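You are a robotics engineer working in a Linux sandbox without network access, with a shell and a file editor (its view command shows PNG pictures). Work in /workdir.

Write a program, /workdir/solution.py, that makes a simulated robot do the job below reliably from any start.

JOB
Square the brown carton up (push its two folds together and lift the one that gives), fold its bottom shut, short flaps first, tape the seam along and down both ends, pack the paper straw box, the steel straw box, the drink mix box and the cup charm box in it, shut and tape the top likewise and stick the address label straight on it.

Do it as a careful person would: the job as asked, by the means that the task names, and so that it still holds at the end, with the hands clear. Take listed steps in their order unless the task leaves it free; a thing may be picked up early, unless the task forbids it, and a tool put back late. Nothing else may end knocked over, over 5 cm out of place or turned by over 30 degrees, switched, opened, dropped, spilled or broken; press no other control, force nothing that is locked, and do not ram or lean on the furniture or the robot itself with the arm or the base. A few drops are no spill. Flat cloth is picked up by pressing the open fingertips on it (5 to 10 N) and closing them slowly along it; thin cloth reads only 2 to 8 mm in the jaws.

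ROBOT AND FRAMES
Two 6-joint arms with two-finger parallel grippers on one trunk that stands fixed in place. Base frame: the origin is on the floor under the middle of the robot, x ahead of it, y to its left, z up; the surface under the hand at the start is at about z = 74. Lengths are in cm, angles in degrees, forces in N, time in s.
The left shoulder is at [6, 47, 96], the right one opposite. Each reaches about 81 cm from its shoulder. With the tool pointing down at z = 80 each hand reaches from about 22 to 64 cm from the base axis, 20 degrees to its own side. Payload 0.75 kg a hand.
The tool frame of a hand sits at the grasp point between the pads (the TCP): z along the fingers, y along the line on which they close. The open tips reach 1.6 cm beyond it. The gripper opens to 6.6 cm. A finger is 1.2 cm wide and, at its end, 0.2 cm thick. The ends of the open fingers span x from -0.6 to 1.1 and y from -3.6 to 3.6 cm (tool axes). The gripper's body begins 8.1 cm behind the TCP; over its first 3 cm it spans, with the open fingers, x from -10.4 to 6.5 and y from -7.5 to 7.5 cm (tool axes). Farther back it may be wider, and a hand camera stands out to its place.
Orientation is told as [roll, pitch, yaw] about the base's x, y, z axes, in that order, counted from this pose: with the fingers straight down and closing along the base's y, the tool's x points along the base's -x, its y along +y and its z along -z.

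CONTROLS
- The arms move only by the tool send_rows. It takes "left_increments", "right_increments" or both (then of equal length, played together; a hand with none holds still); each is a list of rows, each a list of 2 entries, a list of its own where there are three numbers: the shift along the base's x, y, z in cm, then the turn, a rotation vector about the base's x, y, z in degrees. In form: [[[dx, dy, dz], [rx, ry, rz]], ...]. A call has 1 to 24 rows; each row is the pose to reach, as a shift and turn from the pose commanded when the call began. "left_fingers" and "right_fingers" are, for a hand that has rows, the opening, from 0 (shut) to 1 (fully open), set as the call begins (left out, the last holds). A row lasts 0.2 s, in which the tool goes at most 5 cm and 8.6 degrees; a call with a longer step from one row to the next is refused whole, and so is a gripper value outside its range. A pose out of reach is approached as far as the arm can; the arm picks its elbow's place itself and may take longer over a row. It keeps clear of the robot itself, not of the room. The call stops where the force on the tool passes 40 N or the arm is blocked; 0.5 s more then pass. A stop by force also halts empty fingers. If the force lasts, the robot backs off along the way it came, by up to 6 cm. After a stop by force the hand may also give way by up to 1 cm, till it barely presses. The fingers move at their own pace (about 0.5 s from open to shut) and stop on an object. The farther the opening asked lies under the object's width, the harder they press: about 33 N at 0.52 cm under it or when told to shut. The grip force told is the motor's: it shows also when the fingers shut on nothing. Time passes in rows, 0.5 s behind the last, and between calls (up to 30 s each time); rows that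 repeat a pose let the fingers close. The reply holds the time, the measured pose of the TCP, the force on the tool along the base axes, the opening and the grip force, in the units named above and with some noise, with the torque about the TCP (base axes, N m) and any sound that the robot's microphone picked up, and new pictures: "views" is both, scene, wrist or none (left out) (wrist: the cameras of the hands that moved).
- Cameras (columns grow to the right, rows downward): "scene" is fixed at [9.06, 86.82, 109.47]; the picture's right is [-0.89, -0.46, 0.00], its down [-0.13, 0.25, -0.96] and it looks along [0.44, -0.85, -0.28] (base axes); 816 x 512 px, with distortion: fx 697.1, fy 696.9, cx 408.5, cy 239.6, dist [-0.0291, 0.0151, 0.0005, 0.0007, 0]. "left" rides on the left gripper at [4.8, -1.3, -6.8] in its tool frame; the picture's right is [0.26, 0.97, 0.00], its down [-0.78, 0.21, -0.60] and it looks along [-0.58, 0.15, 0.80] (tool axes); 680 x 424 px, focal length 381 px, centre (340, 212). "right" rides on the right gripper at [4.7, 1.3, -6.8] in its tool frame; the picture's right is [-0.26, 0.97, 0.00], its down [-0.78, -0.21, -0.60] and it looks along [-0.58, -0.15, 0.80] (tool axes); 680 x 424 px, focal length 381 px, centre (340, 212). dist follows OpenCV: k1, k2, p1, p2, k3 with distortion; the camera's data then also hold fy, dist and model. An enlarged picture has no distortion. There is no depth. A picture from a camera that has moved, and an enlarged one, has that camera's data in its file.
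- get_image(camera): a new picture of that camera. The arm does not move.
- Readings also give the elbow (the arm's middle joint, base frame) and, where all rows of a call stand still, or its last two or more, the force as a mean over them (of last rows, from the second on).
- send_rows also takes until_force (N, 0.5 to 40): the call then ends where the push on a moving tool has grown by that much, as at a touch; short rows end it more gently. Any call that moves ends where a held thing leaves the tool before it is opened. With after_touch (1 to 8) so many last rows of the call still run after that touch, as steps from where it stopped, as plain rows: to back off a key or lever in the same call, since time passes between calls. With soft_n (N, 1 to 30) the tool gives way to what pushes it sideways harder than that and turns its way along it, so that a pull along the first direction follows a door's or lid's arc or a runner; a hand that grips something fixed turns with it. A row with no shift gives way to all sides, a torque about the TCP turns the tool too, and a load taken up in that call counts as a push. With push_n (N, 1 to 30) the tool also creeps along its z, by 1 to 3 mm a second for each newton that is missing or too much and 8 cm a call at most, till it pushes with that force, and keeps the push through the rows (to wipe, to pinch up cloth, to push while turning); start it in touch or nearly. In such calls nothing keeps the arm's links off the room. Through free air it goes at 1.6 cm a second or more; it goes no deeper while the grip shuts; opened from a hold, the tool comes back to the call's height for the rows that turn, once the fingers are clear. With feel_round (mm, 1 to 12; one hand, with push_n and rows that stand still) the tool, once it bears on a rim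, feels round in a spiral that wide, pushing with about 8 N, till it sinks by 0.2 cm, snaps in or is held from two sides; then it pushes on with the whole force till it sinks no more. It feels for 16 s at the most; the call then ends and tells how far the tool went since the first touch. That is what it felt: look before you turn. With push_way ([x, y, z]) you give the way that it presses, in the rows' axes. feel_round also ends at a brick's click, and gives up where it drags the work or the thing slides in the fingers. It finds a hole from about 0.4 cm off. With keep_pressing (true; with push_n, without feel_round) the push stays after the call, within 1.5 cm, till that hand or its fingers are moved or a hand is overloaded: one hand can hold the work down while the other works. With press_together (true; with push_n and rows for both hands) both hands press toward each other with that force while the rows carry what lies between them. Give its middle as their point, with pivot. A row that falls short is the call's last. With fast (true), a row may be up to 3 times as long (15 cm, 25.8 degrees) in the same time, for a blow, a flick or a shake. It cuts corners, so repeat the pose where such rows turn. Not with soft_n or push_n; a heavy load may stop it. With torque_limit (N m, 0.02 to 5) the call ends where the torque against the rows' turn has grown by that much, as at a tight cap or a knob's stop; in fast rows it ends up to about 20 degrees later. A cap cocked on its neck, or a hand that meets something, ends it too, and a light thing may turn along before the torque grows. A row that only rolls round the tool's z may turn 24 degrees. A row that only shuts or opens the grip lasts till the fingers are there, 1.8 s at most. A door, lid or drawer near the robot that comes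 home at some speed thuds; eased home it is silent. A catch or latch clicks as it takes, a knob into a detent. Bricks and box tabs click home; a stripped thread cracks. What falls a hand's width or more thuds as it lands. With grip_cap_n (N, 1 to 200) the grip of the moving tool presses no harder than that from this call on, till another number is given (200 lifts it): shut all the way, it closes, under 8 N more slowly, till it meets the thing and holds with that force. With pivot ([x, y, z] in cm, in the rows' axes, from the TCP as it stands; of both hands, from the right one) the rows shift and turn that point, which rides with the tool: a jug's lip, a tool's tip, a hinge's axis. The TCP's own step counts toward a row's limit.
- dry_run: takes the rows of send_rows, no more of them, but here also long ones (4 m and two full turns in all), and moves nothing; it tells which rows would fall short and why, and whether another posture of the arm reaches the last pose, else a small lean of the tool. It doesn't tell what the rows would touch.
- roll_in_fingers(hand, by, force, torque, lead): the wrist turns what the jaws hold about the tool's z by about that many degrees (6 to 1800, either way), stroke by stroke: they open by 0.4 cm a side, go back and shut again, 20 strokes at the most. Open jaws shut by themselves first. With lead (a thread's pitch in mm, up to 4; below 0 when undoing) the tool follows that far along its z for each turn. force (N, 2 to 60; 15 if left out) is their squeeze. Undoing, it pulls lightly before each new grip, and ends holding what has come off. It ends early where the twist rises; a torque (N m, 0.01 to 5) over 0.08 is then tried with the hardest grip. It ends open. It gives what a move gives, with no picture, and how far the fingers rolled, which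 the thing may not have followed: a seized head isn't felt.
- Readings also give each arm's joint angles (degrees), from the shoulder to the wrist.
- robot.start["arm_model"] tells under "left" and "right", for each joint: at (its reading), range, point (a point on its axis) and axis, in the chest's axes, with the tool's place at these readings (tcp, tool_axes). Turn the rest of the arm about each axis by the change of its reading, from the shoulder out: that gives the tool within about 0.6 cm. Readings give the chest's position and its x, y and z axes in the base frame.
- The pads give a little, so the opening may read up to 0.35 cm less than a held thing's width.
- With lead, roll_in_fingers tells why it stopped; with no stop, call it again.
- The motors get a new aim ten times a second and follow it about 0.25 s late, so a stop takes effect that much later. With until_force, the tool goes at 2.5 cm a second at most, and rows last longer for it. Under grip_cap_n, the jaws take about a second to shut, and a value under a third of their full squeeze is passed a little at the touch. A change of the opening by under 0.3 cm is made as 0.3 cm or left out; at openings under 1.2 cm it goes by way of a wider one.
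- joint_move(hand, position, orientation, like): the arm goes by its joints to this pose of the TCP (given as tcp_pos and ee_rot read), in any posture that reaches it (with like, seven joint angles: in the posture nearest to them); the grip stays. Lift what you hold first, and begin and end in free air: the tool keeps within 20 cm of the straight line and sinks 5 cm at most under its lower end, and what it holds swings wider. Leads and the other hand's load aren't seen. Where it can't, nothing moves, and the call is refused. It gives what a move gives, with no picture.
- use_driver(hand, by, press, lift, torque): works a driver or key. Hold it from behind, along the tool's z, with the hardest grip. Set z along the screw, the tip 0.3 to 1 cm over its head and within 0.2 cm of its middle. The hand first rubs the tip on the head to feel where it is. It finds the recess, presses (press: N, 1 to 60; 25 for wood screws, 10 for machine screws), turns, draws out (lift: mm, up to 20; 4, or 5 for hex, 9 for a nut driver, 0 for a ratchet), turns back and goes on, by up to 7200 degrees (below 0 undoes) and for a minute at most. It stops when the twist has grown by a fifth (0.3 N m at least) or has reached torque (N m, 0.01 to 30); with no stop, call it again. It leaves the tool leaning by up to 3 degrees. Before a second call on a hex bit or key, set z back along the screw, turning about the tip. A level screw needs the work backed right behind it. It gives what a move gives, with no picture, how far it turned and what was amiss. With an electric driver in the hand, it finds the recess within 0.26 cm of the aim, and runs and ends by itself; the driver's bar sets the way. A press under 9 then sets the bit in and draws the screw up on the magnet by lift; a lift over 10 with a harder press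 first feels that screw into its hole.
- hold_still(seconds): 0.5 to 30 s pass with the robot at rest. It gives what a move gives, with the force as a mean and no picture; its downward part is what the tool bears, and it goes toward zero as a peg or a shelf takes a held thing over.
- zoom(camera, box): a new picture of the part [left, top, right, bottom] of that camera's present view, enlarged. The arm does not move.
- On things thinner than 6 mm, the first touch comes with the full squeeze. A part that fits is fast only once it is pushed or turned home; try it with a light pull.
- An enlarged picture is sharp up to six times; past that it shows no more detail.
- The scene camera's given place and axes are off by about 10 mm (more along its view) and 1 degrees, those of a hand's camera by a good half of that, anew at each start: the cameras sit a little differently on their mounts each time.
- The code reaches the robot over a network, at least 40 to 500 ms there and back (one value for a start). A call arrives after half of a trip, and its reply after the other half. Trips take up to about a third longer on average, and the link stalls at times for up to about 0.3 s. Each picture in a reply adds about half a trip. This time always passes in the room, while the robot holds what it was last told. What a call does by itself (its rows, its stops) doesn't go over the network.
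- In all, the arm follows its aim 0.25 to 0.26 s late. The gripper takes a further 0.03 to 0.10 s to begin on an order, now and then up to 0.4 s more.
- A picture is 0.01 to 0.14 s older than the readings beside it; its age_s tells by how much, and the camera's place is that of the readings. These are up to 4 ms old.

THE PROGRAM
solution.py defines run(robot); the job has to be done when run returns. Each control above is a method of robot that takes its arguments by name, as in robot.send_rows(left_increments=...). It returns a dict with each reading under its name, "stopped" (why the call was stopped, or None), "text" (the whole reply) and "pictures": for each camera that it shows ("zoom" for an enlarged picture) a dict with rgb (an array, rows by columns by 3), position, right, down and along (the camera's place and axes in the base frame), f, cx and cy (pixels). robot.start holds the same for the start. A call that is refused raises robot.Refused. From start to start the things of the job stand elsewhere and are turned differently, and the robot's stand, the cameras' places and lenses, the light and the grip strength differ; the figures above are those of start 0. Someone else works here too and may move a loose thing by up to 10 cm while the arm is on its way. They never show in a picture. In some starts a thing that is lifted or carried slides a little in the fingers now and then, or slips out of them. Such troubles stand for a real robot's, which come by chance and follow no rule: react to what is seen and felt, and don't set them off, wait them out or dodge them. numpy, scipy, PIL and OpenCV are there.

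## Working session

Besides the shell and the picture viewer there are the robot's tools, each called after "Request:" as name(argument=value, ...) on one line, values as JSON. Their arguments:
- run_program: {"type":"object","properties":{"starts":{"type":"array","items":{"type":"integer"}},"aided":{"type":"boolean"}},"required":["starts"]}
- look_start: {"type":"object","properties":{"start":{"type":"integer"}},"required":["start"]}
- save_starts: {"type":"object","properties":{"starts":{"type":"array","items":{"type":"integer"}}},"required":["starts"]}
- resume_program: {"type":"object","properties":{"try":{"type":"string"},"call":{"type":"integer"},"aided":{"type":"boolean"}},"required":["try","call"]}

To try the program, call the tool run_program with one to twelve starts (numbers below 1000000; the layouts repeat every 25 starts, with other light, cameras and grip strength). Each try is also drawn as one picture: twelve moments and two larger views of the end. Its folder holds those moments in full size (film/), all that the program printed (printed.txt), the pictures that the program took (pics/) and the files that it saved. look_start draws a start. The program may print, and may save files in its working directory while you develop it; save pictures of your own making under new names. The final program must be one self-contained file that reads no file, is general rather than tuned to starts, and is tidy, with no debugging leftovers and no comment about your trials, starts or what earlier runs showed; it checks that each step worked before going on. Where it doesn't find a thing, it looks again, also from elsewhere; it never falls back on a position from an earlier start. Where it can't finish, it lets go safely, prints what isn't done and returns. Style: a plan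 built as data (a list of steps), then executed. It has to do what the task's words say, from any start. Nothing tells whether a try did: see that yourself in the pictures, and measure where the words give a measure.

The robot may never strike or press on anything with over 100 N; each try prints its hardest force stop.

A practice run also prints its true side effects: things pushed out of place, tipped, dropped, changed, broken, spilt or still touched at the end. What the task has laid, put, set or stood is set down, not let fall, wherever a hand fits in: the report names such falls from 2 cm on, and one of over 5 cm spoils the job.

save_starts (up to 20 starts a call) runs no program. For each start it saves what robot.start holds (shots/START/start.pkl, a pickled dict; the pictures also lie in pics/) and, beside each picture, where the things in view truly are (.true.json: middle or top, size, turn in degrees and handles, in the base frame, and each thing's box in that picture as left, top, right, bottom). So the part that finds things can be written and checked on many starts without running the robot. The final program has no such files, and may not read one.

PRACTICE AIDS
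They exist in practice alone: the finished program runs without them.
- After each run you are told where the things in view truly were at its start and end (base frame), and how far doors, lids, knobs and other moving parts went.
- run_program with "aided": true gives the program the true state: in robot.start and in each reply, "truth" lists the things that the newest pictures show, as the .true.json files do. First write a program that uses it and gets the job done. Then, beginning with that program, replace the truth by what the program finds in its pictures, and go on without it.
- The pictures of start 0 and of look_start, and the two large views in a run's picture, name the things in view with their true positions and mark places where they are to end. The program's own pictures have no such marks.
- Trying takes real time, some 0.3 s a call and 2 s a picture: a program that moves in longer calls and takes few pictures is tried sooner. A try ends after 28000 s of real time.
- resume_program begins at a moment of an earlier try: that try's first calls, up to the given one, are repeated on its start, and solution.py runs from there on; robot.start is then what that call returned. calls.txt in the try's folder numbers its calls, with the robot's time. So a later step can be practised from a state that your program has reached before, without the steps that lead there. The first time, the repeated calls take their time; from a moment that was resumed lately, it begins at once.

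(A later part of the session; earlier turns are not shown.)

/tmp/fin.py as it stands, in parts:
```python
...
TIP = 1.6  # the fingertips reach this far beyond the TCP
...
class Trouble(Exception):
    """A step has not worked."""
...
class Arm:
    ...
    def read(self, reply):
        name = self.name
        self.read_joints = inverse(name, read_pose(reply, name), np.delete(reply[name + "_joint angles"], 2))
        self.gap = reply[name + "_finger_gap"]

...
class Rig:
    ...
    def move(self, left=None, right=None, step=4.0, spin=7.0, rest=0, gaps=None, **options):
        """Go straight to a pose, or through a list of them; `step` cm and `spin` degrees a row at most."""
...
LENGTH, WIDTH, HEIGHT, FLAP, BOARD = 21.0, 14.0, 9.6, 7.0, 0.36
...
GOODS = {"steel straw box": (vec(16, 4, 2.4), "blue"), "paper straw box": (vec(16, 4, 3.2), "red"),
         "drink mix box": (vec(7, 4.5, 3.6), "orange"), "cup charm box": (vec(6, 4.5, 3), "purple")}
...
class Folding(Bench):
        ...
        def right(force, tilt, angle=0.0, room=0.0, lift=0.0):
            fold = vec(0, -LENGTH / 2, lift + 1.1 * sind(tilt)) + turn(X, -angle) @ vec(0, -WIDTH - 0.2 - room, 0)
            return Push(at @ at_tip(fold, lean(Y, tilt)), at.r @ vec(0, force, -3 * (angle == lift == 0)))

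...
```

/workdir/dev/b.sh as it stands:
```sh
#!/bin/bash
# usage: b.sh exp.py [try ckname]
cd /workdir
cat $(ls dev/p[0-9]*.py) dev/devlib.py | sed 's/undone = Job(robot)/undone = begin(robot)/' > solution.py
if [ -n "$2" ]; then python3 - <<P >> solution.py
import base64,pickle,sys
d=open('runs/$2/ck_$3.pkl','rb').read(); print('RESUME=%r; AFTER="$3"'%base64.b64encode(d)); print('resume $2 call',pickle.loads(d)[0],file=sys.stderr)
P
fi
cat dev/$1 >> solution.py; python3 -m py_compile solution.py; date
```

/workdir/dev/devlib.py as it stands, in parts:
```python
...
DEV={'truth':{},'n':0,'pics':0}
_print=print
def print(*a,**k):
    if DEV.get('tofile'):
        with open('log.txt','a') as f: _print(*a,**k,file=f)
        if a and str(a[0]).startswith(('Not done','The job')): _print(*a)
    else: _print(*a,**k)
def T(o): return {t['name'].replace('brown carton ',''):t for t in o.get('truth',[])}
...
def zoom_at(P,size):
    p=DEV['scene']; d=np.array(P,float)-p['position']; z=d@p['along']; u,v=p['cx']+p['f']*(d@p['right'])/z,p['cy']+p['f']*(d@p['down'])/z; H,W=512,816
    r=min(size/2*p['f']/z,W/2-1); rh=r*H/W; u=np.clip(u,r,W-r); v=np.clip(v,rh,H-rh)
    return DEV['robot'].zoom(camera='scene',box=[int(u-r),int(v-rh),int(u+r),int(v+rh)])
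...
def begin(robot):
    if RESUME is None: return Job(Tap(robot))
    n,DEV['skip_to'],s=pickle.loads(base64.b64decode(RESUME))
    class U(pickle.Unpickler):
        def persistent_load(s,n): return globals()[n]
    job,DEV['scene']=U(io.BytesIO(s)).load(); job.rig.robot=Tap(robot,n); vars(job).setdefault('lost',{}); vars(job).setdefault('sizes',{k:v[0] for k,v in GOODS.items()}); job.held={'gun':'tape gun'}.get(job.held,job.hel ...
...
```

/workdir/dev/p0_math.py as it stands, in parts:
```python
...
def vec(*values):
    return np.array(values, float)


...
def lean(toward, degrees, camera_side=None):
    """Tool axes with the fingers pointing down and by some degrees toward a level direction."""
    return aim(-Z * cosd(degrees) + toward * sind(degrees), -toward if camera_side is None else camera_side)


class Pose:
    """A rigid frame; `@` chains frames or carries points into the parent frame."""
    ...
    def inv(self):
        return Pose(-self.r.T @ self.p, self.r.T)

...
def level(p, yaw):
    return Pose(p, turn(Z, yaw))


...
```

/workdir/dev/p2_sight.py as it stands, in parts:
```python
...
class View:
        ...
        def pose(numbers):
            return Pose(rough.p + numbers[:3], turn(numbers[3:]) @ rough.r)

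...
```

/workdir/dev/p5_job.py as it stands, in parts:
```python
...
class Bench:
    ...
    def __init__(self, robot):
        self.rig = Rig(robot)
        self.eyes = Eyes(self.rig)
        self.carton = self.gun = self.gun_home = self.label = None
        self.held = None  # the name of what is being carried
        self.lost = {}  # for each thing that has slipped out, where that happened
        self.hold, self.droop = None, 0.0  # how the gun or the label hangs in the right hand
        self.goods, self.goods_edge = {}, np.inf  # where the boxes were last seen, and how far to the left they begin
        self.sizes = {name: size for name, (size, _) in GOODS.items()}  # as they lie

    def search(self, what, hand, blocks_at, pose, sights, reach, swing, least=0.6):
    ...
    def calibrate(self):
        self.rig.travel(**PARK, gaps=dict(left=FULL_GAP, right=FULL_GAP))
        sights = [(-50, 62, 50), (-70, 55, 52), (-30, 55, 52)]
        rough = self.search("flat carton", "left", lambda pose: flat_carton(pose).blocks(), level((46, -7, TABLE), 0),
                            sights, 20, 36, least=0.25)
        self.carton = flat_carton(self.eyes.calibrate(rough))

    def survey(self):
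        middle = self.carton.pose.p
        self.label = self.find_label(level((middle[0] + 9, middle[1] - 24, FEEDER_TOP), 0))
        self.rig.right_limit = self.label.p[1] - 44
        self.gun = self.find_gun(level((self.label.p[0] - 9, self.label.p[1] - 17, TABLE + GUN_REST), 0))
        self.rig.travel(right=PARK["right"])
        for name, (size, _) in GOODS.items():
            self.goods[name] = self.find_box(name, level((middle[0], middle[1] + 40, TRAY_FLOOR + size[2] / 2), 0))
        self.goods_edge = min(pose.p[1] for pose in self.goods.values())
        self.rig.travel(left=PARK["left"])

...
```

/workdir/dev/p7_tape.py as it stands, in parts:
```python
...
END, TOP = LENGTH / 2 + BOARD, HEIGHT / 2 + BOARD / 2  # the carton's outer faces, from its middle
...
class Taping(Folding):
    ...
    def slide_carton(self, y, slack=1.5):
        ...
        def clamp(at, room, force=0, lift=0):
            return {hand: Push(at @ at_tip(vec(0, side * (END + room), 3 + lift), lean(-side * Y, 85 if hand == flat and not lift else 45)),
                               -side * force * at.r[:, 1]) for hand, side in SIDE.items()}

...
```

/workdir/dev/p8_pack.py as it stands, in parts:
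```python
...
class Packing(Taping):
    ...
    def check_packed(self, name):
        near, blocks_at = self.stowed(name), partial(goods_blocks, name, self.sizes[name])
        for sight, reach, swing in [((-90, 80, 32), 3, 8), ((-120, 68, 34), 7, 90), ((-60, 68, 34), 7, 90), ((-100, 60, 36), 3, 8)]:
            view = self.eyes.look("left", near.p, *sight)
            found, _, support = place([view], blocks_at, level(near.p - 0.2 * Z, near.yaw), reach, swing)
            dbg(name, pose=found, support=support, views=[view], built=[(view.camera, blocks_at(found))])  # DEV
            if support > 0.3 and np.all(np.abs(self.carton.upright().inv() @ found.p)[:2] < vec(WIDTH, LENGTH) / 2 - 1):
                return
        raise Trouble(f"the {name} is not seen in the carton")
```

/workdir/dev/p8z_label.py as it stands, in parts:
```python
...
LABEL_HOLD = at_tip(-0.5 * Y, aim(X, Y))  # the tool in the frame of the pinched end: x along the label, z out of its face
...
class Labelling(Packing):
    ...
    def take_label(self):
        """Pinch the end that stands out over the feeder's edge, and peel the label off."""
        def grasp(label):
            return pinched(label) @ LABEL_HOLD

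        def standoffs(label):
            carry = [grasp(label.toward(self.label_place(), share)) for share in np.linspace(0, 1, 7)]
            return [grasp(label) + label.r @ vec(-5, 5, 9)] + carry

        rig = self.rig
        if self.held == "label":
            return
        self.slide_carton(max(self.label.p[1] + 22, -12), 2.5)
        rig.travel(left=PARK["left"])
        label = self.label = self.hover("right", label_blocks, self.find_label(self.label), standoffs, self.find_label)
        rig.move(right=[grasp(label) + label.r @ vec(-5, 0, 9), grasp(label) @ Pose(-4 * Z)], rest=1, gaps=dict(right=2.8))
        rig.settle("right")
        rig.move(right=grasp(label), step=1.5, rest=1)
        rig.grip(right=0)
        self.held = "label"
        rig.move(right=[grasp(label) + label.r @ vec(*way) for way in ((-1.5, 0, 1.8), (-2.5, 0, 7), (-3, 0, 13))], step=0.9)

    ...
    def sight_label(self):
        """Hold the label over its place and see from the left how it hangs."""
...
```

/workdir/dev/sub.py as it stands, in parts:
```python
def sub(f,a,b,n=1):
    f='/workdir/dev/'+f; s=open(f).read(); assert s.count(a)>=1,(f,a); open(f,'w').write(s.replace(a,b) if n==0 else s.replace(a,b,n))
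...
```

View /workdir/m.png

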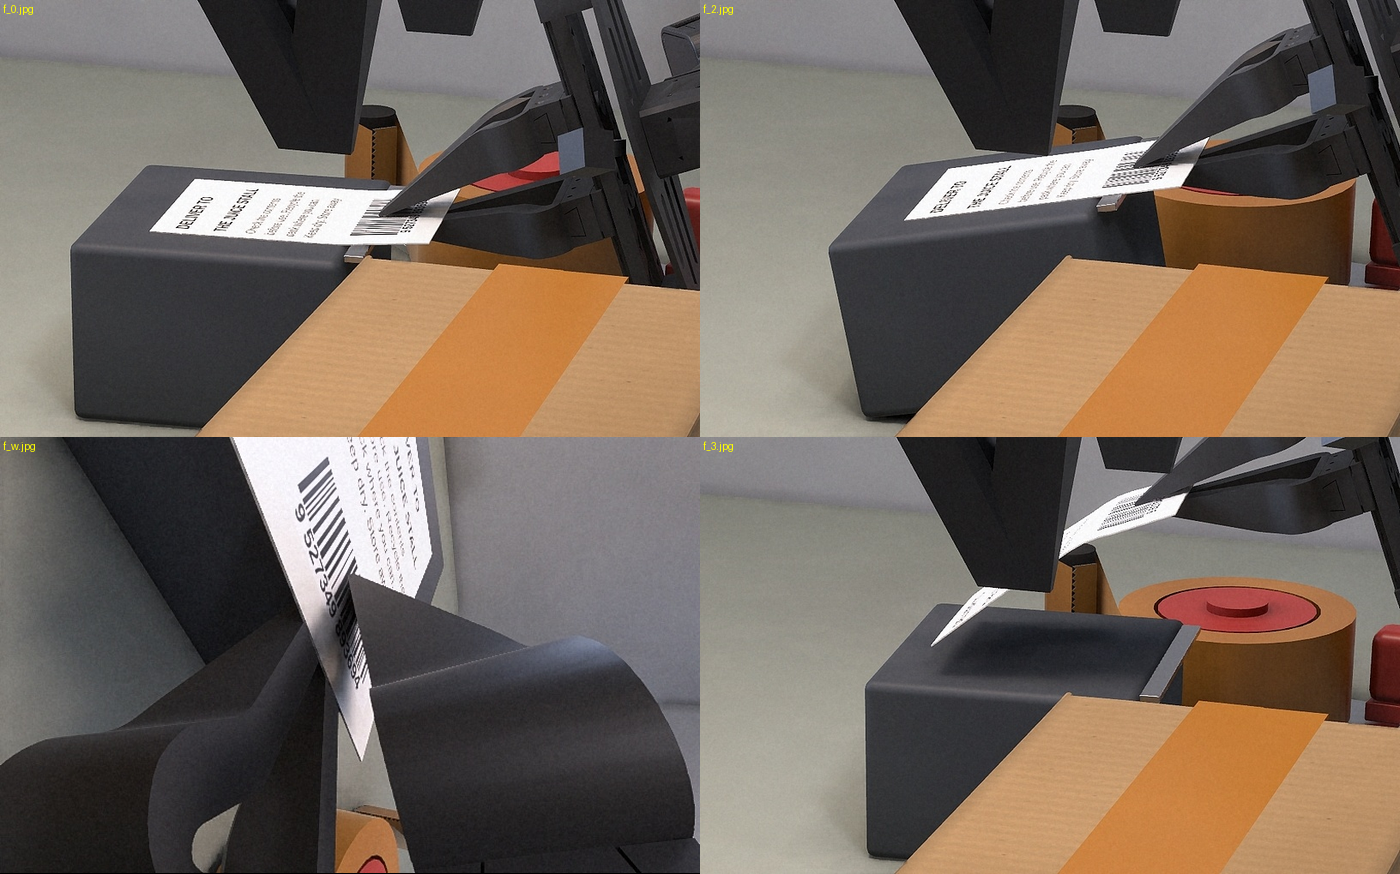

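```bash
cd /workdir; python3 - <<'E'
exec(open('/workdir/dev/sub.py').read())
sub('p8z_label.py','''        rig.move(right=grasp(label), step=1.5, rest=1)
        rig.grip(right=0)
        self.held = "label"
''','''        for back in (0.3, 0.8, 1.3, 1.8):
            rig.move(right=grasp(label) - back * label.r[:, 0], step=1.5, rest=1)
            rig.grip(rows=6, right=0)
            print('  pinch', back, rig.right.gap)  # DEV
            if rig.right.gap < 0.12:
                break
            rig.grip(right=1.2)
        else:
            raise Trouble("the fingers catch the feeder's edge along with the label")
        self.held = "label"
''')
sub('p5_job.py','''        self.goods, self.goods_edge = {}, np.inf  # where the boxes were last seen, and how far to the left they begin
        self.sizes = {name: size for name, (size, _) in GOODS.items()}  # as they lie
''','''        self.goods = {}  # where the boxes that are not yet packed were last seen
        self.sizes = {name: size for name, (size, _) in GOODS.items()}  # as they lie

    @property
    def goods_edge(self):
        """How far to the left the boxes begin."""
        return min((pose.p[1] for pose in self.goods.values()), default=np.inf)
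''')
sub('p5_job.py','''        self.goods_edge = min(pose.p[1] for pose in self.goods.values())
''','')
sub('p8_pack.py','''vec(WIDTH, LENGTH) / 2 - 1):
                return
''','''vec(WIDTH, LENGTH) / 2 - 1):
                del self.goods[name]
                return
''')
sub('p7_tape.py','''side * (END + room), 3 + lift), lean(-side * Y, 85 if hand == flat and not lift else 45)),''','''side * (END + room), 3.4 + lift), lean(-side * Y, 85 if hand == flat and not lift else 45)),''')
E
cat dev/sub.py; grep -n "goods_edge\|self.goods" dev/p*.py | cut -c1-170
cat > dev/q2.py <<'E'
DEV['quiet']=0.5; DEV['tofile']=1
def fsee(j,tag):
    o=zoom_at(L0.p+vec(0,0,-1),34); t=T(o); a=j.rig.right
    cv2.imwrite(f"f{DEV['n']:04d}_{tag}.jpg",o['pictures']['zoom']['rgb'][:,:,::-1])
    _print(' ',tag,f"tip={(L0.inv()@(a.pose@(TIP*Z))).round(1)} g={a.gap}",*[f"| {k[:8]} {v['centre']} {v['yaw']} t{v['tilt']}" for k,v in t.items() if 'label' in k or 'feeder' in k], j.rig.heard[-20:]); j.rig.heard=''
def run(robot):
    global L0
    j=begin(robot)
    j.calibrate(); j.survey(); L0=j.label
    j.slide_carton=lambda *a,**k: None
    j.label_place=lambda: level((36,-5,84),90)
    hv=j.hover; j.hover=lambda *a: hv(*a)@Pose(1.1*X)
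    g=j.rig.grip
    def grip(*a,**k): g(*a,**k); fsee(j,'grip')
    j.rig.grip=grip
    j.take_label(); fsee(j,'off')
    j.sight_label(); _print('hold',(j.hold@LABEL_HOLD.inv()).p.round(1),j.droop)
E
dev/b.sh q2.py
```

```text
def sub(f,a,b,n=1):
    f='/workdir/dev/'+f; s=open(f).read(); assert s.count(a)>=1,(f,a); open(f,'w').write(s.replace(a,b) if n==0 else s.replace(a,b,n))
def cut(f,a,b,new):
    f='/workdir/dev/'+f; s=open(f).read(); i=s.index(a); j=s.index(b,i+len(a)) if b else len(s); open(f,'w').write(s[:i]+new+s[j:])
dev/p5_job.py:15:        self.goods = {}  # where the boxes that are not yet packed were last seen
dev/p5_job.py:19:    def goods_edge(self):
dev/p5_job.py:21:        return min((pose.p[1] for pose in self.goods.values()), default=np.inf)
dev/p5_job.py:62:            self.goods[name] = self.find_box(name, level((middle[0], middle[1] + 40, TRAY_FLOOR + size[2] / 2), 0))
dev/p6_fold.py:26:        goal = level((np.clip(self.label.p[0] - 14, 39, 44), min(self.label.p[1] + 37.5, self.goods_edge - 19.5), TABLE), 0)
dev/p7_tape.py:80:            flat = "left" if max(y, self.carton.pose.p[1]) < self.goods_edge - 27 else "right"
dev/p8_pack.py:31:        goal = Pose((37, min(0, self.goods_edge - 28), TABLE + TOP))
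dev/p8_pack.py:57:        self.slide_carton(np.clip(self.goods_edge - 18, -2, 0), 2.5)
dev/p8_pack.py:89:            self.goods[name], self.sizes[name] = Pose(fallen.p, aim(up * np.sign(up[2]), along)), size[[0, 2, 1]] if on_side else size
dev/p8_pack.py:91:        box = self.goods[name] = self.hover("left", partial(goods_blocks, name, size), self.goods[name],
dev/p8_pack.py:126:        rig, grasp = self.rig, self.goods[self.held] @ self.box_grasp(self.held)
dev/p8_pack.py:140:                del self.goods[name]
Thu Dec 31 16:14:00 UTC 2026
```

Request:
run_program(starts=[1016,1009,402], aided=true)

```text
start 1016: the program crashed; ended at 184 s after 71 calls; force stops 1, the hardest at 47 N; side effects: parcel label is still touched; picture: runs/115_start1016/film.png
truly, at the start (base frame, cm): brown carton middle [44.0, 4.0, 74.2], turned -90.0 degrees; paper straw box middle [47.5, 45.4, 76.0], turned -5.0 degrees; brown carton inside top [39.8, 4.0, 81.3], turned -90.0 degrees; steel straw box middle [46.8, 38.2, 75.6], turned -5.0 degrees; drink mix box middle [51.3, 30.4, 76.2], turned -5.0 degrees; cup charm box middle [41.0, 31.3, 75.9], turned -5.0 degrees; address label middle [52.2, -26.4, 81.5], turned -86.0 degrees; red tape gun middle [42.9, -43.9, 76.9], turned -5.0 degrees; white goods tray middle [46.8, 38.1, 74.6], turned -95.0 degrees; brown carton left bottom flap middle [36.0, 7.5, 74.8], turned to 0.0 degrees (shut 90.0, open 0.0); brown carton left wall middle [44.0, 7.6, 74.8], turned to 2.0 degrees (shut 90.0, open 0.0); brown carton front bottom flap middle [35.6, 4.0, 74.2], turned to 0.0 degrees (shut 90.0, open 0.0); brown carton left top flap middle [52.0, 7.6, 74.8], turned to 0.0 degrees (shut 90.0, open 0.0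); brown carton front top flap middle [52.4, 4.1, 74.2], turned to 0.0 degrees (shut 90.0, open 0.0); label feeder middle [54.8, -26.2, 77.7], turned -86.0 degrees
truly, at the end (base frame, cm): brown carton middle [44.0, 4.0, 74.2], turned -90.0 degrees; paper straw box middle [47.5, 45.4, 76.0], turned -5.0 degrees; brown carton inside top [39.8, 4.0, 81.3], turned -90.0 degrees; steel straw box middle [46.8, 38.2, 75.6], turned -5.0 degrees; drink mix box middle [51.3, 30.4, 76.2], turned -5.0 degrees; cup charm box middle [41.0, 31.3, 75.9], turned -5.0 degrees; address label middle [52.2, -26.4, 81.5], turned -86.0 degrees; label feeder middle [54.8, -26.2, 77.7], turned -86.0 degrees; red tape gun middle [42.9, -43.9, 76.9], turned -5.0 degrees; brown carton back wall middle [44.0, -9.9, 75.1], turned to 178.0 degrees (shut 90.0, open 0.0); brown carton back top flap middle [52.4, -9.9, 75.1], turned to 0.0 degrees (shut 90.0, open 0.0); brown carton back bottom flap middle [35.7, -10.0, 75.1], turned to 0.0 degrees (shut 90.0, open 0.0); brown carton front top flap middle [52.4, 4.1, 74.2], turned to 0.0 degrees (shut 90.0, open 0.0); brown carton front bottom flap middle [35.6, 4.0, 74.2], turned to 0.0 degrees (shut 90.0, open 0.0); brown carton left wall middle [44.0, 7.6, 74.8], turned to 2.0 degrees (shut 90.0, open 0.0); brown carton left top flap middle [52.0, 7.6, 74.8], turned to 0.0 degrees (shut 90.0, open 0.0)
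truly, parts that move: brown carton left bottom flap turns from 90 (shut) to 0 (open) degrees: 0 at the start, 0 to 0 on the way, 0 at the end; brown carton left wall turns from 90 (shut) to 0 (open) degrees: 2 at the start, 2 to 2 on the way, 2 at the end; brown carton front bottom flap turns from 90 (shut) to 0 (open) degrees: 0 at the start, 0 to 0 on the way, 0 at the end; brown carton left top flap turns from 90 (shut) to 0 (open) degrees: 0 at the start, 0 to 0 on the way, 0 at the end; brown carton front top flap turns from 90 (shut) to 0 (open) degrees: 0 at the start, 0 to 0 on the way, 0 at the end; brown carton back bottom flap turns from 90 (shut) to 0 (open) degrees: 0 at the start, 0 to 0 on the way, 0 at the end; brown carton back wall turns from 90 (shut) to 0 (open) degrees: 178 at the start, 178 to 178 on the way, 178 at the end; brown carton back top flap turns from 90 (shut) to 0 (open) degrees: 0 at the start, 0 to 0 on the way, 0 at the end
Traceback (most recent call last):
  File "solution.py", line 2158, in run
    j.take_label(); fsee(j,'off')
    ~~~~~~~~~~~~^^
  File "solution.py", line 1803, in take_label
    rig.move(right=grasp(label) - back * label.r[:, 0], step=1.5, rest=1)
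    ~~~~~~~~^^^^^^^^^^^^^^^^^^^^^^^^^^^^^^^^^^^^^^^^^^^^^^^^^^^^^^^^^^^^^
  File "solution.py", line 363, in move
    raise Trouble(f"a move was stopped: {stopped}")
<run_path>.Trouble: a move was stopped: stopped in row 4 (right hand): the force on the tool passed its limit at 47 N (the readings are from after the stop); the commanded pose is now the measured one

start 1009: the program ran to its end; ended at 181 s after 86 calls; force stops 0; side effects: parcel label is still touched; picture: runs/115_start1009/film.png
truly, at the start (base frame, cm): brown carton middle [42.4, -5.9, 74.2], turned -82.0 degrees; paper straw box middle [46.2, 36.5, 76.0], turned -7.0 degrees; brown carton inside top [38.3, -6.5, 81.3], turned -82.0 degrees; steel straw box middle [45.3, 29.3, 75.6], turned -7.0 degrees; drink mix box middle [49.5, 21.3, 76.2], turned -7.0 degrees; cup charm box middle [39.2, 22.6, 75.9], turned -7.0 degrees; address label middle [51.0, -36.4, 81.5], turned -93.0 degrees; brown carton back bottom flap middle [36.1, -20.9, 75.1], turned to 0.0 degrees (shut 90.0, open 0.0); brown carton back wall middle [44.4, -19.8, 75.1], turned to 178.0 degrees (shut 90.0, open 0.0); white goods tray middle [45.2, 29.2, 74.6], turned -97.0 degrees; brown carton front bottom flap middle [34.1, -7.1, 74.2], turned to 0.0 degrees (shut 90.0, open 0.0); brown carton left bottom flap middle [34.0, -3.6, 74.8], turned to 0.0 degrees (shut 90.0, open 0.0); brown carton back top flap middle [52.7, -18.6, 75.1], turned to 0.0 degrees (shut 90.0, open 0.0); brown carton left wall middle [41.9, -2.4, 74.8], turned to 2.0 degrees (shut 90.0, open 0.0); brown carton front top flap middle [50.7, -4.7, 74.2], turned to 0.0 degrees (shut 90.0, open 0.0); brown carton left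 top flap middle [49.8, -1.3, 74.8], turned to 0.0 degrees (shut 90.0, open 0.0)
truly, at the end (base frame, cm): brown carton middle [42.4, -5.9, 74.2], turned -82.0 degrees; paper straw box middle [46.2, 36.5, 76.0], turned -7.0 degrees; brown carton inside top [38.3, -6.5, 81.3], turned -82.0 degrees; steel straw box middle [45.3, 29.3, 75.6], turned -7.0 degrees; drink mix box middle [49.5, 21.3, 76.2], turned -7.0 degrees; cup charm box middle [39.2, 22.6, 75.9], turned -7.0 degrees; address label middle [36.4, -6.7, 92.5], turned 1.0 degrees; brown carton front bottom flap middle [34.1, -7.1, 74.2], turned to 0.0 degrees (shut 90.0, open 0.0); brown carton left bottom flap middle [34.0, -3.6, 74.8], turned to 0.0 degrees (shut 90.0, open 0.0); brown carton left wall middle [41.9, -2.4, 74.8], turned to 2.0 degrees (shut 90.0, open 0.0); brown carton back bottom flap middle [36.1, -20.9, 75.1], turned to 0.0 degrees (shut 90.0, open 0.0); brown carton back wall middle [44.4, -19.8, 75.1], turned to 178.0 degrees (shut 90.0, open 0.0); brown carton front top flap middle [50.7, -4.7, 74.2], turned to 0.0 degrees (shut 90.0, open 0.0); brown carton left top flap middle [49.8, -1.3, 74.8], turned to 0.0 degrees (shut 90.0, open 0.0); brown carton back top flap middle [52.7, -18.6, 75.1], turned to 0.0 degrees (shut 90.0, open 0.0); label feeder middle [53.7, -36.6, 77.7], turned -93.0 degrees
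truly, parts that move: brown carton back bottom flap turns from 90 (shut) to 0 (open) degrees: 0 at the start, 0 to 0 on the way, 0 at the end; brown carton back wall turns from 90 (shut) to 0 (open) degrees: 178 at the start, 178 to 178 on the way, 178 at the end; brown carton front bottom flap turns from 90 (shut) to 0 (open) degrees: 0 at the start, 0 to 0 on the way, 0 at the end; brown carton left bottom flap turns from 90 (shut) to 0 (open) degrees: 0 at the start, 0 to 0 on the way, 0 at the end; brown carton back top flap turns from 90 (shut) to 0 (open) degrees: 0 at the start, 0 to 0 on the way, 0 at the end; brown carton left wall turns from 90 (shut) to 0 (open) degrees: 2 at the start, 2 to 2 on the way, 2 at the end; brown carton front top flap turns from 90 (shut) to 0 (open) degrees: 0 at the start, 0 to 0 on the way, 0 at the end; brown carton left top flap turns from 90 (shut) to 0 (open) degrees: 0 at the start, 0 to 0 on the way, 0 at the end
  grip tip=[-2.8 -0.6 -0.1] g=0.59 | address  [51.1, -36.4, 81.7] -93.0 t0 | label fe [53.6, -36.6, 77.7] -93.0 t0 
  grip tip=[-2.7 -0.5 -0.1] g=1.21 | address  [51.0, -36.4, 81.6] -93.0 t0 | label fe [53.6, -36.6, 77.7] -93.0 t0 
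  grip tip=[-3.3 -0.6  0.5] g=0.0 | address  [51.1, -36.4, 82.1] -93.0 t0 | label fe [53.7, -36.6, 77.7] -93.0 t0 
  off tip=[-5.6 -0.4 13.4] g=0.0 | address  [48.2, -36.0, 92.7] -93.0 t34 | label fe [53.7, -36.6, 77.7] -93.0 t0 
hold [1. 0. 0.] 12.246875817612322

start 402: the program ran to its end; ended at 169 s after 78 calls; force stops 0; side effects: parcel label is still touched; picture: runs/115_start402/film.png
truly, at the start (base frame, cm): brown carton middle [48.1, 3.1, 74.2], turned -87.0 degrees; paper straw box middle [46.5, 44.7, 76.0], turned 7.0 degrees; brown carton inside top [43.9, 2.9, 81.3], turned -87.0 degrees; steel straw box middle [47.4, 37.6, 75.6], turned 7.0 degrees; drink mix box middle [53.4, 30.8, 76.2], turned 7.0 degrees; cup charm box middle [43.1, 29.6, 75.9], turned 7.0 degrees; address label middle [58.0, -27.1, 81.5], turned -89.0 degrees; brown carton back bottom flap middle [40.6, -11.3, 75.1], turned to 0.0 degrees (shut 90.0, open 0.0); brown carton right bottom flap middle [41.2, -14.8, 74.4], turned to -0.0 degrees (shut 90.0, open 0.0); brown carton front bottom flap middle [39.8, 2.7, 74.2], turned to 0.0 degrees (shut 90.0, open 0.0); brown carton left bottom flap middle [39.9, 6.2, 74.8], turned to 0.0 degrees (shut 90.0, open 0.0); white goods tray middle [47.4, 37.5, 74.6], turned -83.0 degrees; brown carton back wall middle [48.9, -10.8, 75.1], turned to 178.0 degrees (shut 90.0, open 0.0); brown carton left wall middle [47.9, 6.7, 74.8], turned to 2.0 degrees (shut 90.0, open 0.0); brown carton back top flap middle [57.3, -10.3, 75.1], turned to 0.0 degrees (shut 90.0, open 0.0); brown carton left top flap middle [55.9, 7.1, 74.8], turned to 0.0 degrees (shut 90.0, open 0.0)
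truly, at the end (base frame, cm): brown carton middle [48.1, 3.1, 74.2], turned -87.0 degrees; paper straw box middle [46.5, 44.7, 76.0], turned 7.0 degrees; brown carton inside top [43.9, 2.9, 81.3], turned -87.0 degrees; steel straw box middle [47.4, 37.6, 75.6], turned 7.0 degrees; drink mix box middle [53.4, 30.8, 76.2], turned 7.0 degrees; cup charm box middle [43.1, 29.6, 75.9], turned 7.0 degrees; address label middle [36.2, -6.4, 92.1], turned 1.0 degrees; brown carton back bottom flap middle [40.6, -11.3, 75.1], turned to 0.0 degrees (shut 90.0, open 0.0); brown carton right bottom flap middle [41.2, -14.8, 74.4], turned to -0.0 degrees (shut 90.0, open 0.0); brown carton back wall middle [48.9, -10.8, 75.1], turned to 178.0 degrees (shut 90.0, open 0.0); brown carton front bottom flap middle [39.8, 2.7, 74.2], turned to 0.0 degrees (shut 90.0, open 0.0); brown carton left bottom flap middle [39.9, 6.2, 74.8], turned to 0.0 degrees (shut 90.0, open 0.0); brown carton back top flap middle [57.3, -10.3, 75.1], turned to 0.0 degrees (shut 90.0, open 0.0); brown carton left wall middle [47.9, 6.7, 74.8], turned to 2.0 degrees (shut 90.0, open 0.0); brown carton front top flap middle [56.5, 3.6, 74.2], turned to 0.0 degrees (shut 90.0, open 0.0); brown carton left top flap middle [55.9, 7.1, 74.8], turned to 0.0 degrees (shut 90.0, open 0.0)
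truly, parts that move: brown carton back bottom flap turns from 90 (shut) to 0 (open) degrees: 0 at the start, 0 to 0 on the way, 0 at the end; brown carton right bottom flap turns from 90 (shut) to 0 (open) degrees: -0 at the start, -0 to -0 on the way, -0 at the end; brown carton front bottom flap turns from 90 (shut) to 0 (open) degrees: 0 at the start, 0 to 0 on the way, 0 at the end; brown carton left bottom flap turns from 90 (shut) to 0 (open) degrees: 0 at the start, 0 to 0 on the way, 0 at the end; brown carton back wall turns from 90 (shut) to 0 (open) degrees: 178 at the start, 178 to 178 on the way, 178 at the end; brown carton left wall turns from 90 (shut) to 0 (open) degrees: 2 at the start, 2 to 2 on the way, 2 at the end; brown carton back top flap turns from 90 (shut) to 0 (open) degrees: 0 at the start, 0 to 0 on the way, 0 at the end; brown carton left top flap turns from 90 (shut) to 0 (open) degrees: 0 at the start, 0 to 0 on the way, 0 at the end
  grip tip=[-3.3 -0.4  0.3] g=0.0 | address  [58.1, -27.1, 82.1] -89.0 t0 | label fe [60.6, -27.1, 77.7] -89.0 t0 
  off tip=[-6.1 -0.4 13.3] g=0.0 | address  [54.6, -27.3, 92.8] -89.0 t34 | label fe [60.6, -27.1, 77.7] -89.0 t0 
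hold [ 1.1 -0.1  0. ] 12.700099460764491
```

```bash
cd /workdir; grep -n until_force dev/p*.py | cut -c1-140; python3 - <<'E'
exec(open('/workdir/dev/sub.py').read())
sub('p8z_label.py','''            rig.move(right=grasp(label) - back * label.r[:, 0], step=1.5, rest=1)
            rig.grip(rows=6, right=0)
''','''            if rig.move(right=grasp(label) - back * label.r[:, 0], step=0.5, rest=1, until_force=20):
                continue
            rig.grip(rows=6, right=0)
''')
E
cp keep/final1.py keep/safe.py; dev/b.sh q2.py
```

```text
dev/p1_rig.py:203:        if stopped and "until_force" not in options:
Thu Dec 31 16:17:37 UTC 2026
```

Request:
run_program(starts=[1016,405], aided=true)

```text
start 1016: the program ran to its end; ended at 222 s after 91 calls; force stops 0; side effects: parcel label is still touched; picture: runs/116_start1016/film.png
truly, at the start (base frame, cm): brown carton middle [44.0, 4.0, 74.2], turned -90.0 degrees; paper straw box middle [47.5, 45.4, 76.0], turned -5.0 degrees; brown carton inside top [39.8, 4.0, 81.3], turned -90.0 degrees; steel straw box middle [46.8, 38.2, 75.6], turned -5.0 degrees; drink mix box middle [51.3, 30.4, 76.2], turned -5.0 degrees; cup charm box middle [41.0, 31.3, 75.9], turned -5.0 degrees; address label middle [52.2, -26.4, 81.5], turned -86.0 degrees; red tape gun middle [42.9, -43.9, 76.9], turned -5.0 degrees; white goods tray middle [46.8, 38.1, 74.6], turned -95.0 degrees; brown carton left bottom flap middle [36.0, 7.5, 74.8], turned to 0.0 degrees (shut 90.0, open 0.0); brown carton left wall middle [44.0, 7.6, 74.8], turned to 2.0 degrees (shut 90.0, open 0.0); brown carton front bottom flap middle [35.6, 4.0, 74.2], turned to 0.0 degrees (shut 90.0, open 0.0); brown carton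 left top flap middle [52.0, 7.6, 74.8], turned to 0.0 degrees (shut 90.0, open 0.0); brown carton front top flap middle [52.4, 4.1, 74.2], turned to 0.0 degrees (shut 90.0, open 0.0); label feeder middle [54.8, -26.2, 77.7], turned -86.0 degrees
truly, at the end (base frame, cm): brown carton middle [44.0, 4.0, 74.2], turned -90.0 degrees; paper straw box middle [47.5, 45.4, 76.0], turned -5.0 degrees; brown carton inside top [39.8, 4.0, 81.3], turned -90.0 degrees; steel straw box middle [46.8, 38.2, 75.6], turned -5.0 degrees; drink mix box middle [51.3, 30.4, 76.2], turned -5.0 degrees; cup charm box middle [41.0, 31.3, 75.9], turned -5.0 degrees; address label middle [35.7, -6.9, 92.4], turned -1.0 degrees; brown carton back bottom flap middle [35.7, -10.0, 75.1], turned to 0.0 degrees (shut 90.0, open 0.0); brown carton back wall middle [44.0, -9.9, 75.1], turned to 178.0 degrees (shut 90.0, open 0.0); brown carton back top flap middle [52.4, -9.9, 75.1], turned to 0.0 degrees (shut 90.0, open 0.0); brown carton front bottom flap middle [35.6, 4.0, 74.2], turned to 0.0 degrees (shut 90.0, open 0.0); brown carton left bottom flap middle [36.0, 7.5, 74.8], turned to 0.0 degrees (shut 90.0, open 0.0); brown carton left wall middle [44.0, 7.6, 74.8], turned to 2.0 degrees (shut 90.0, open 0.0); label feeder middle [54.8, -26.2, 77.7], turned -86.0 degrees; brown carton front top flap middle [52.4, 4.1, 74.2], turned to 0.0 degrees (shut 90.0, open 0.0); brown carton left top flap middle [52.0, 7.6, 74.8], turned to 0.0 degrees (shut 90.0, open 0.0)
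truly, parts that move: brown carton left bottom flap turns from 90 (shut) to 0 (open) degrees: 0 at the start, 0 to 0 on the way, 0 at the end; brown carton left wall turns from 90 (shut) to 0 (open) degrees: 2 at the start, 2 to 2 on the way, 2 at the end; brown carton front bottom flap turns from 90 (shut) to 0 (open) degrees: 0 at the start, 0 to 0 on the way, 0 at the end; brown carton left top flap turns from 90 (shut) to 0 (open) degrees: 0 at the start, 0 to 0 on the way, 0 at the end; brown carton front top flap turns from 90 (shut) to 0 (open) degrees: 0 at the start, 0 to 0 on the way, 0 at the end; brown carton back bottom flap turns from 90 (shut) to 0 (open) degrees: 0 at the start, 0 to 0 on the way, 0 at the end; brown carton back wall turns from 90 (shut) to 0 (open) degrees: 178 at the start, 178 to 178 on the way, 178 at the end; brown carton back top flap turns from 90 (shut) to 0 (open) degrees: 0 at the start, 0 to 0 on the way, 0 at the end
  grip tip=[-2.5 -1.  -0.1] g=0.65 | address  [52.2, -26.4, 81.9] -86.0 t0 | label fe [54.8, -26.2, 77.8] -86.0 t0 
  grip tip=[-2.4 -1.  -0. ] g=1.24 | address  [52.2, -26.4, 81.6] -86.0 t0 | label fe [54.8, -26.2, 77.7] -86.0 t0 
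  grip tip=[-3.  -1.3 -0. ] g=0.54 | address  [52.2, -26.4, 81.7] -86.0 t0 | label fe [54.8, -26.2, 77.7] -86.0 t0 
  grip tip=[-3.  -1.3  0.2] g=1.24 | address  [52.2, -26.4, 81.6] -86.0 t0 | label fe [54.8, -26.2, 77.7] -86.0 t0 
  grip tip=[-3.4 -1.2  0.6] g=0.03 | address  [52.2, -26.4, 82.2] -86.0 t1 | label fe [54.8, -26.2, 77.7] -86.0 t0 
  off tip=[-5.2 -1.2 13.5] g=0.03 | address  [49.8, -26.7, 92.8] -86.0 t35 | label fe [54.8, -26.2, 77.7] -86.0 t0 
hold [ 1.  -0.5  0. ] 11.222852876202811

start 405: the program ran to its end; ended at 198 s after 83 calls; force stops 0; side effects: parcel label is still touched; picture: runs/116_start405/film.png
truly, at the start (base frame, cm): brown carton middle [46.0, 8.9, 74.2], turned -86.0 degrees; paper straw box middle [42.1, 50.8, 76.0], turned 7.0 degrees; brown carton inside top [41.8, 8.6, 81.3], turned -86.0 degrees; steel straw box middle [42.9, 43.6, 75.6], turned 7.0 degrees; drink mix box middle [48.9, 36.9, 76.2], turned 7.0 degrees; cup charm box middle [38.6, 35.7, 75.9], turned 7.0 degrees; address label middle [54.1, -22.1, 81.5], turned -83.0 degrees; white goods tray middle [42.9, 43.5, 74.6], turned -83.0 degrees; red tape gun middle [45.7, -38.5, 76.9], turned 0.0 degrees; brown carton left wall middle [45.7, 12.4, 74.8], turned to 2.0 degrees (shut 90.0, open 0.0); brown carton left top flap middle [53.7, 13.0, 74.8], turned to 0.0 degrees (shut 90.0, open 0.0); brown carton left bottom flap middle [37.7, 11.8, 74.8], turned to 0.0 degrees (shut 90.0, open 0.0); brown carton front top flap middle [54.3, 9.5, 74.2], turned to 0.0 degrees (shut 90.0, open 0.0); brown carton front bottom flap middle [37.6, 8.2, 74.2], turned to 0.0 degrees (shut 90.0, open 0.0); yellow t-shirt middle [63.6,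 66.8, 77.2], its own corners (two of the hem, then the upper outer ends) [[64.0, 58.9, 74.1], [63.2, 66.1, 74.1], [73.4, 71.7, 74.1], [55.9, 61.3, 74.1]], the middle of its top edge [65.9, 75.2, 74.5], 21% lying open; label feeder middle [56.7, -21.7, 77.7], turned -83.0 degrees
truly, at the end (base frame, cm): brown carton middle [46.0, 8.9, 74.2], turned -86.0 degrees; paper straw box middle [42.1, 50.8, 76.0], turned 7.0 degrees; brown carton inside top [41.8, 8.6, 81.3], turned -86.0 degrees; steel straw box middle [42.9, 43.6, 75.6], turned 7.0 degrees; drink mix box middle [48.9, 36.9, 76.2], turned 7.0 degrees; cup charm box middle [38.6, 35.7, 75.9], turned 7.0 degrees; address label middle [35.8, -6.5, 92.1], turned 0.0 degrees; brown carton back bottom flap middle [38.7, -5.7, 75.1], turned to 0.0 degrees (shut 90.0, open 0.0); brown carton back wall middle [47.0, -5.1, 75.1], turned to 178.0 degrees (shut 90.0, open 0.0); brown carton front bottom flap middle [37.6, 8.2, 74.2], turned to 0.0 degrees (shut 90.0, open 0.0); brown carton back top flap middle [55.4, -4.4, 75.1], turned to 0.0 degrees (shut 90.0, open 0.0); label feeder middle [56.7, -21.7, 77.7], turned -83.0 degrees; brown carton left bottom flap middle [37.7, 11.8, 74.8], turned to 0.0 degrees (shut 90.0, open 0.0); brown carton left wall middle [45.7, 12.4, 74.8], turned to 2.0 degrees (shut 90.0, open 0.0); brown carton front top flap middle [54.3, 9.5, 74.2], turned to 0.0 degrees (shut 90.0, open 0.0); red tape gun middle [45.7, -38.5, 76.9], turned 0.0 degrees
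truly, parts that move: brown carton left wall turns from 90 (shut) to 0 (open) degrees: 2 at the start, 2 to 2 on the way, 2 at the end; brown carton left top flap turns from 90 (shut) to 0 (open) degrees: 0 at the start, 0 to 0 on the way, 0 at the end; brown carton left bottom flap turns from 90 (shut) to 0 (open) degrees: 0 at the start, 0 to 0 on the way, 0 at the end; brown carton front top flap turns from 90 (shut) to 0 (open) degrees: 0 at the start, 0 to 0 on the way, 0 at the end; brown carton front bottom flap turns from 90 (shut) to 0 (open) degrees: 0 at the start, 0 to 0 on the way, 0 at the end; brown carton back bottom flap turns from 90 (shut) to 0 (open) degrees: 0 at the start, 0 to 0 on the way, 0 at the end; brown carton back wall turns from 90 (shut) to 0 (open) degrees: 178 at the start, 178 to 178 on the way, 178 at the end; brown carton back top flap turns from 90 (shut) to 0 (open) degrees: 0 at the start, 0 to 0 on the way, 0 at the end
  grip tip=[-3.  -0.5  0.4] g=0.0 | address  [54.3, -22.0, 82.1] -83.0 t0 | label fe [56.7, -21.7, 77.7] -83.0 t0 
  off tip=[-5.9 -0.6 13.3] g=0.0 | address  [50.7, -22.5, 92.8] -84.0 t34 | label fe [56.7, -21.7, 77.7] -83.0 t0 
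hold [ 1.  -0.3  0. ] 13.809778304540798
```

```bash
cd /workdir; python3 dev/final.py; cp solution.py keep/final2.py; diff keep/final1.py keep/final2.py
```

```text
undefined: {}
unused top: {'run': 1955}
unused attrs: {}
unused local standoffs {'at'}
1964 lines; longest 145 ; >130: 20
947c947
<         self.goods, self.goods_edge = {}, np.inf  # where the boxes were last seen, and how far to the left they begin
---
>         self.goods = {}  # where the boxes that are not yet packed were last seen
949a950,954
>     @property
>     def goods_edge(self):
>         """How far to the left the boxes begin."""
>         return min((pose.p[1] for pose in self.goods.values()), default=np.inf)
> 
988d992
<         self.goods_edge = min(pose.p[1] for pose in self.goods.values())
1387c1391
<             return {hand: Push(at @ at_tip(vec(0, side * (END + room), 3 + lift), lean(-side * Y, 85 if hand == flat and not lift else 45)),
---
>             return {hand: Push(at @ at_tip(vec(0, side * (END + room), 3.4 + lift), lean(-side * Y, 85 if hand == flat and not lift else 45)),
1729a1734
>                 del self.goods[name]
1777,1778c1782,1790
<         rig.move(right=grasp(label), step=1.5, rest=1)
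<         rig.grip(right=0)
---
>         for back in (0.3, 0.8, 1.3, 1.8):
>             if rig.move(right=grasp(label) - back * label.r[:, 0], step=0.5, rest=1, until_force=20):
>                 continue
>             rig.grip(rows=6, right=0)
>             if rig.right.gap < 0.12:
>                 break
>             rig.grip(right=1.2)
>         else:
>             raise Trouble("the fingers catch the feeder's edge along with the label")
```

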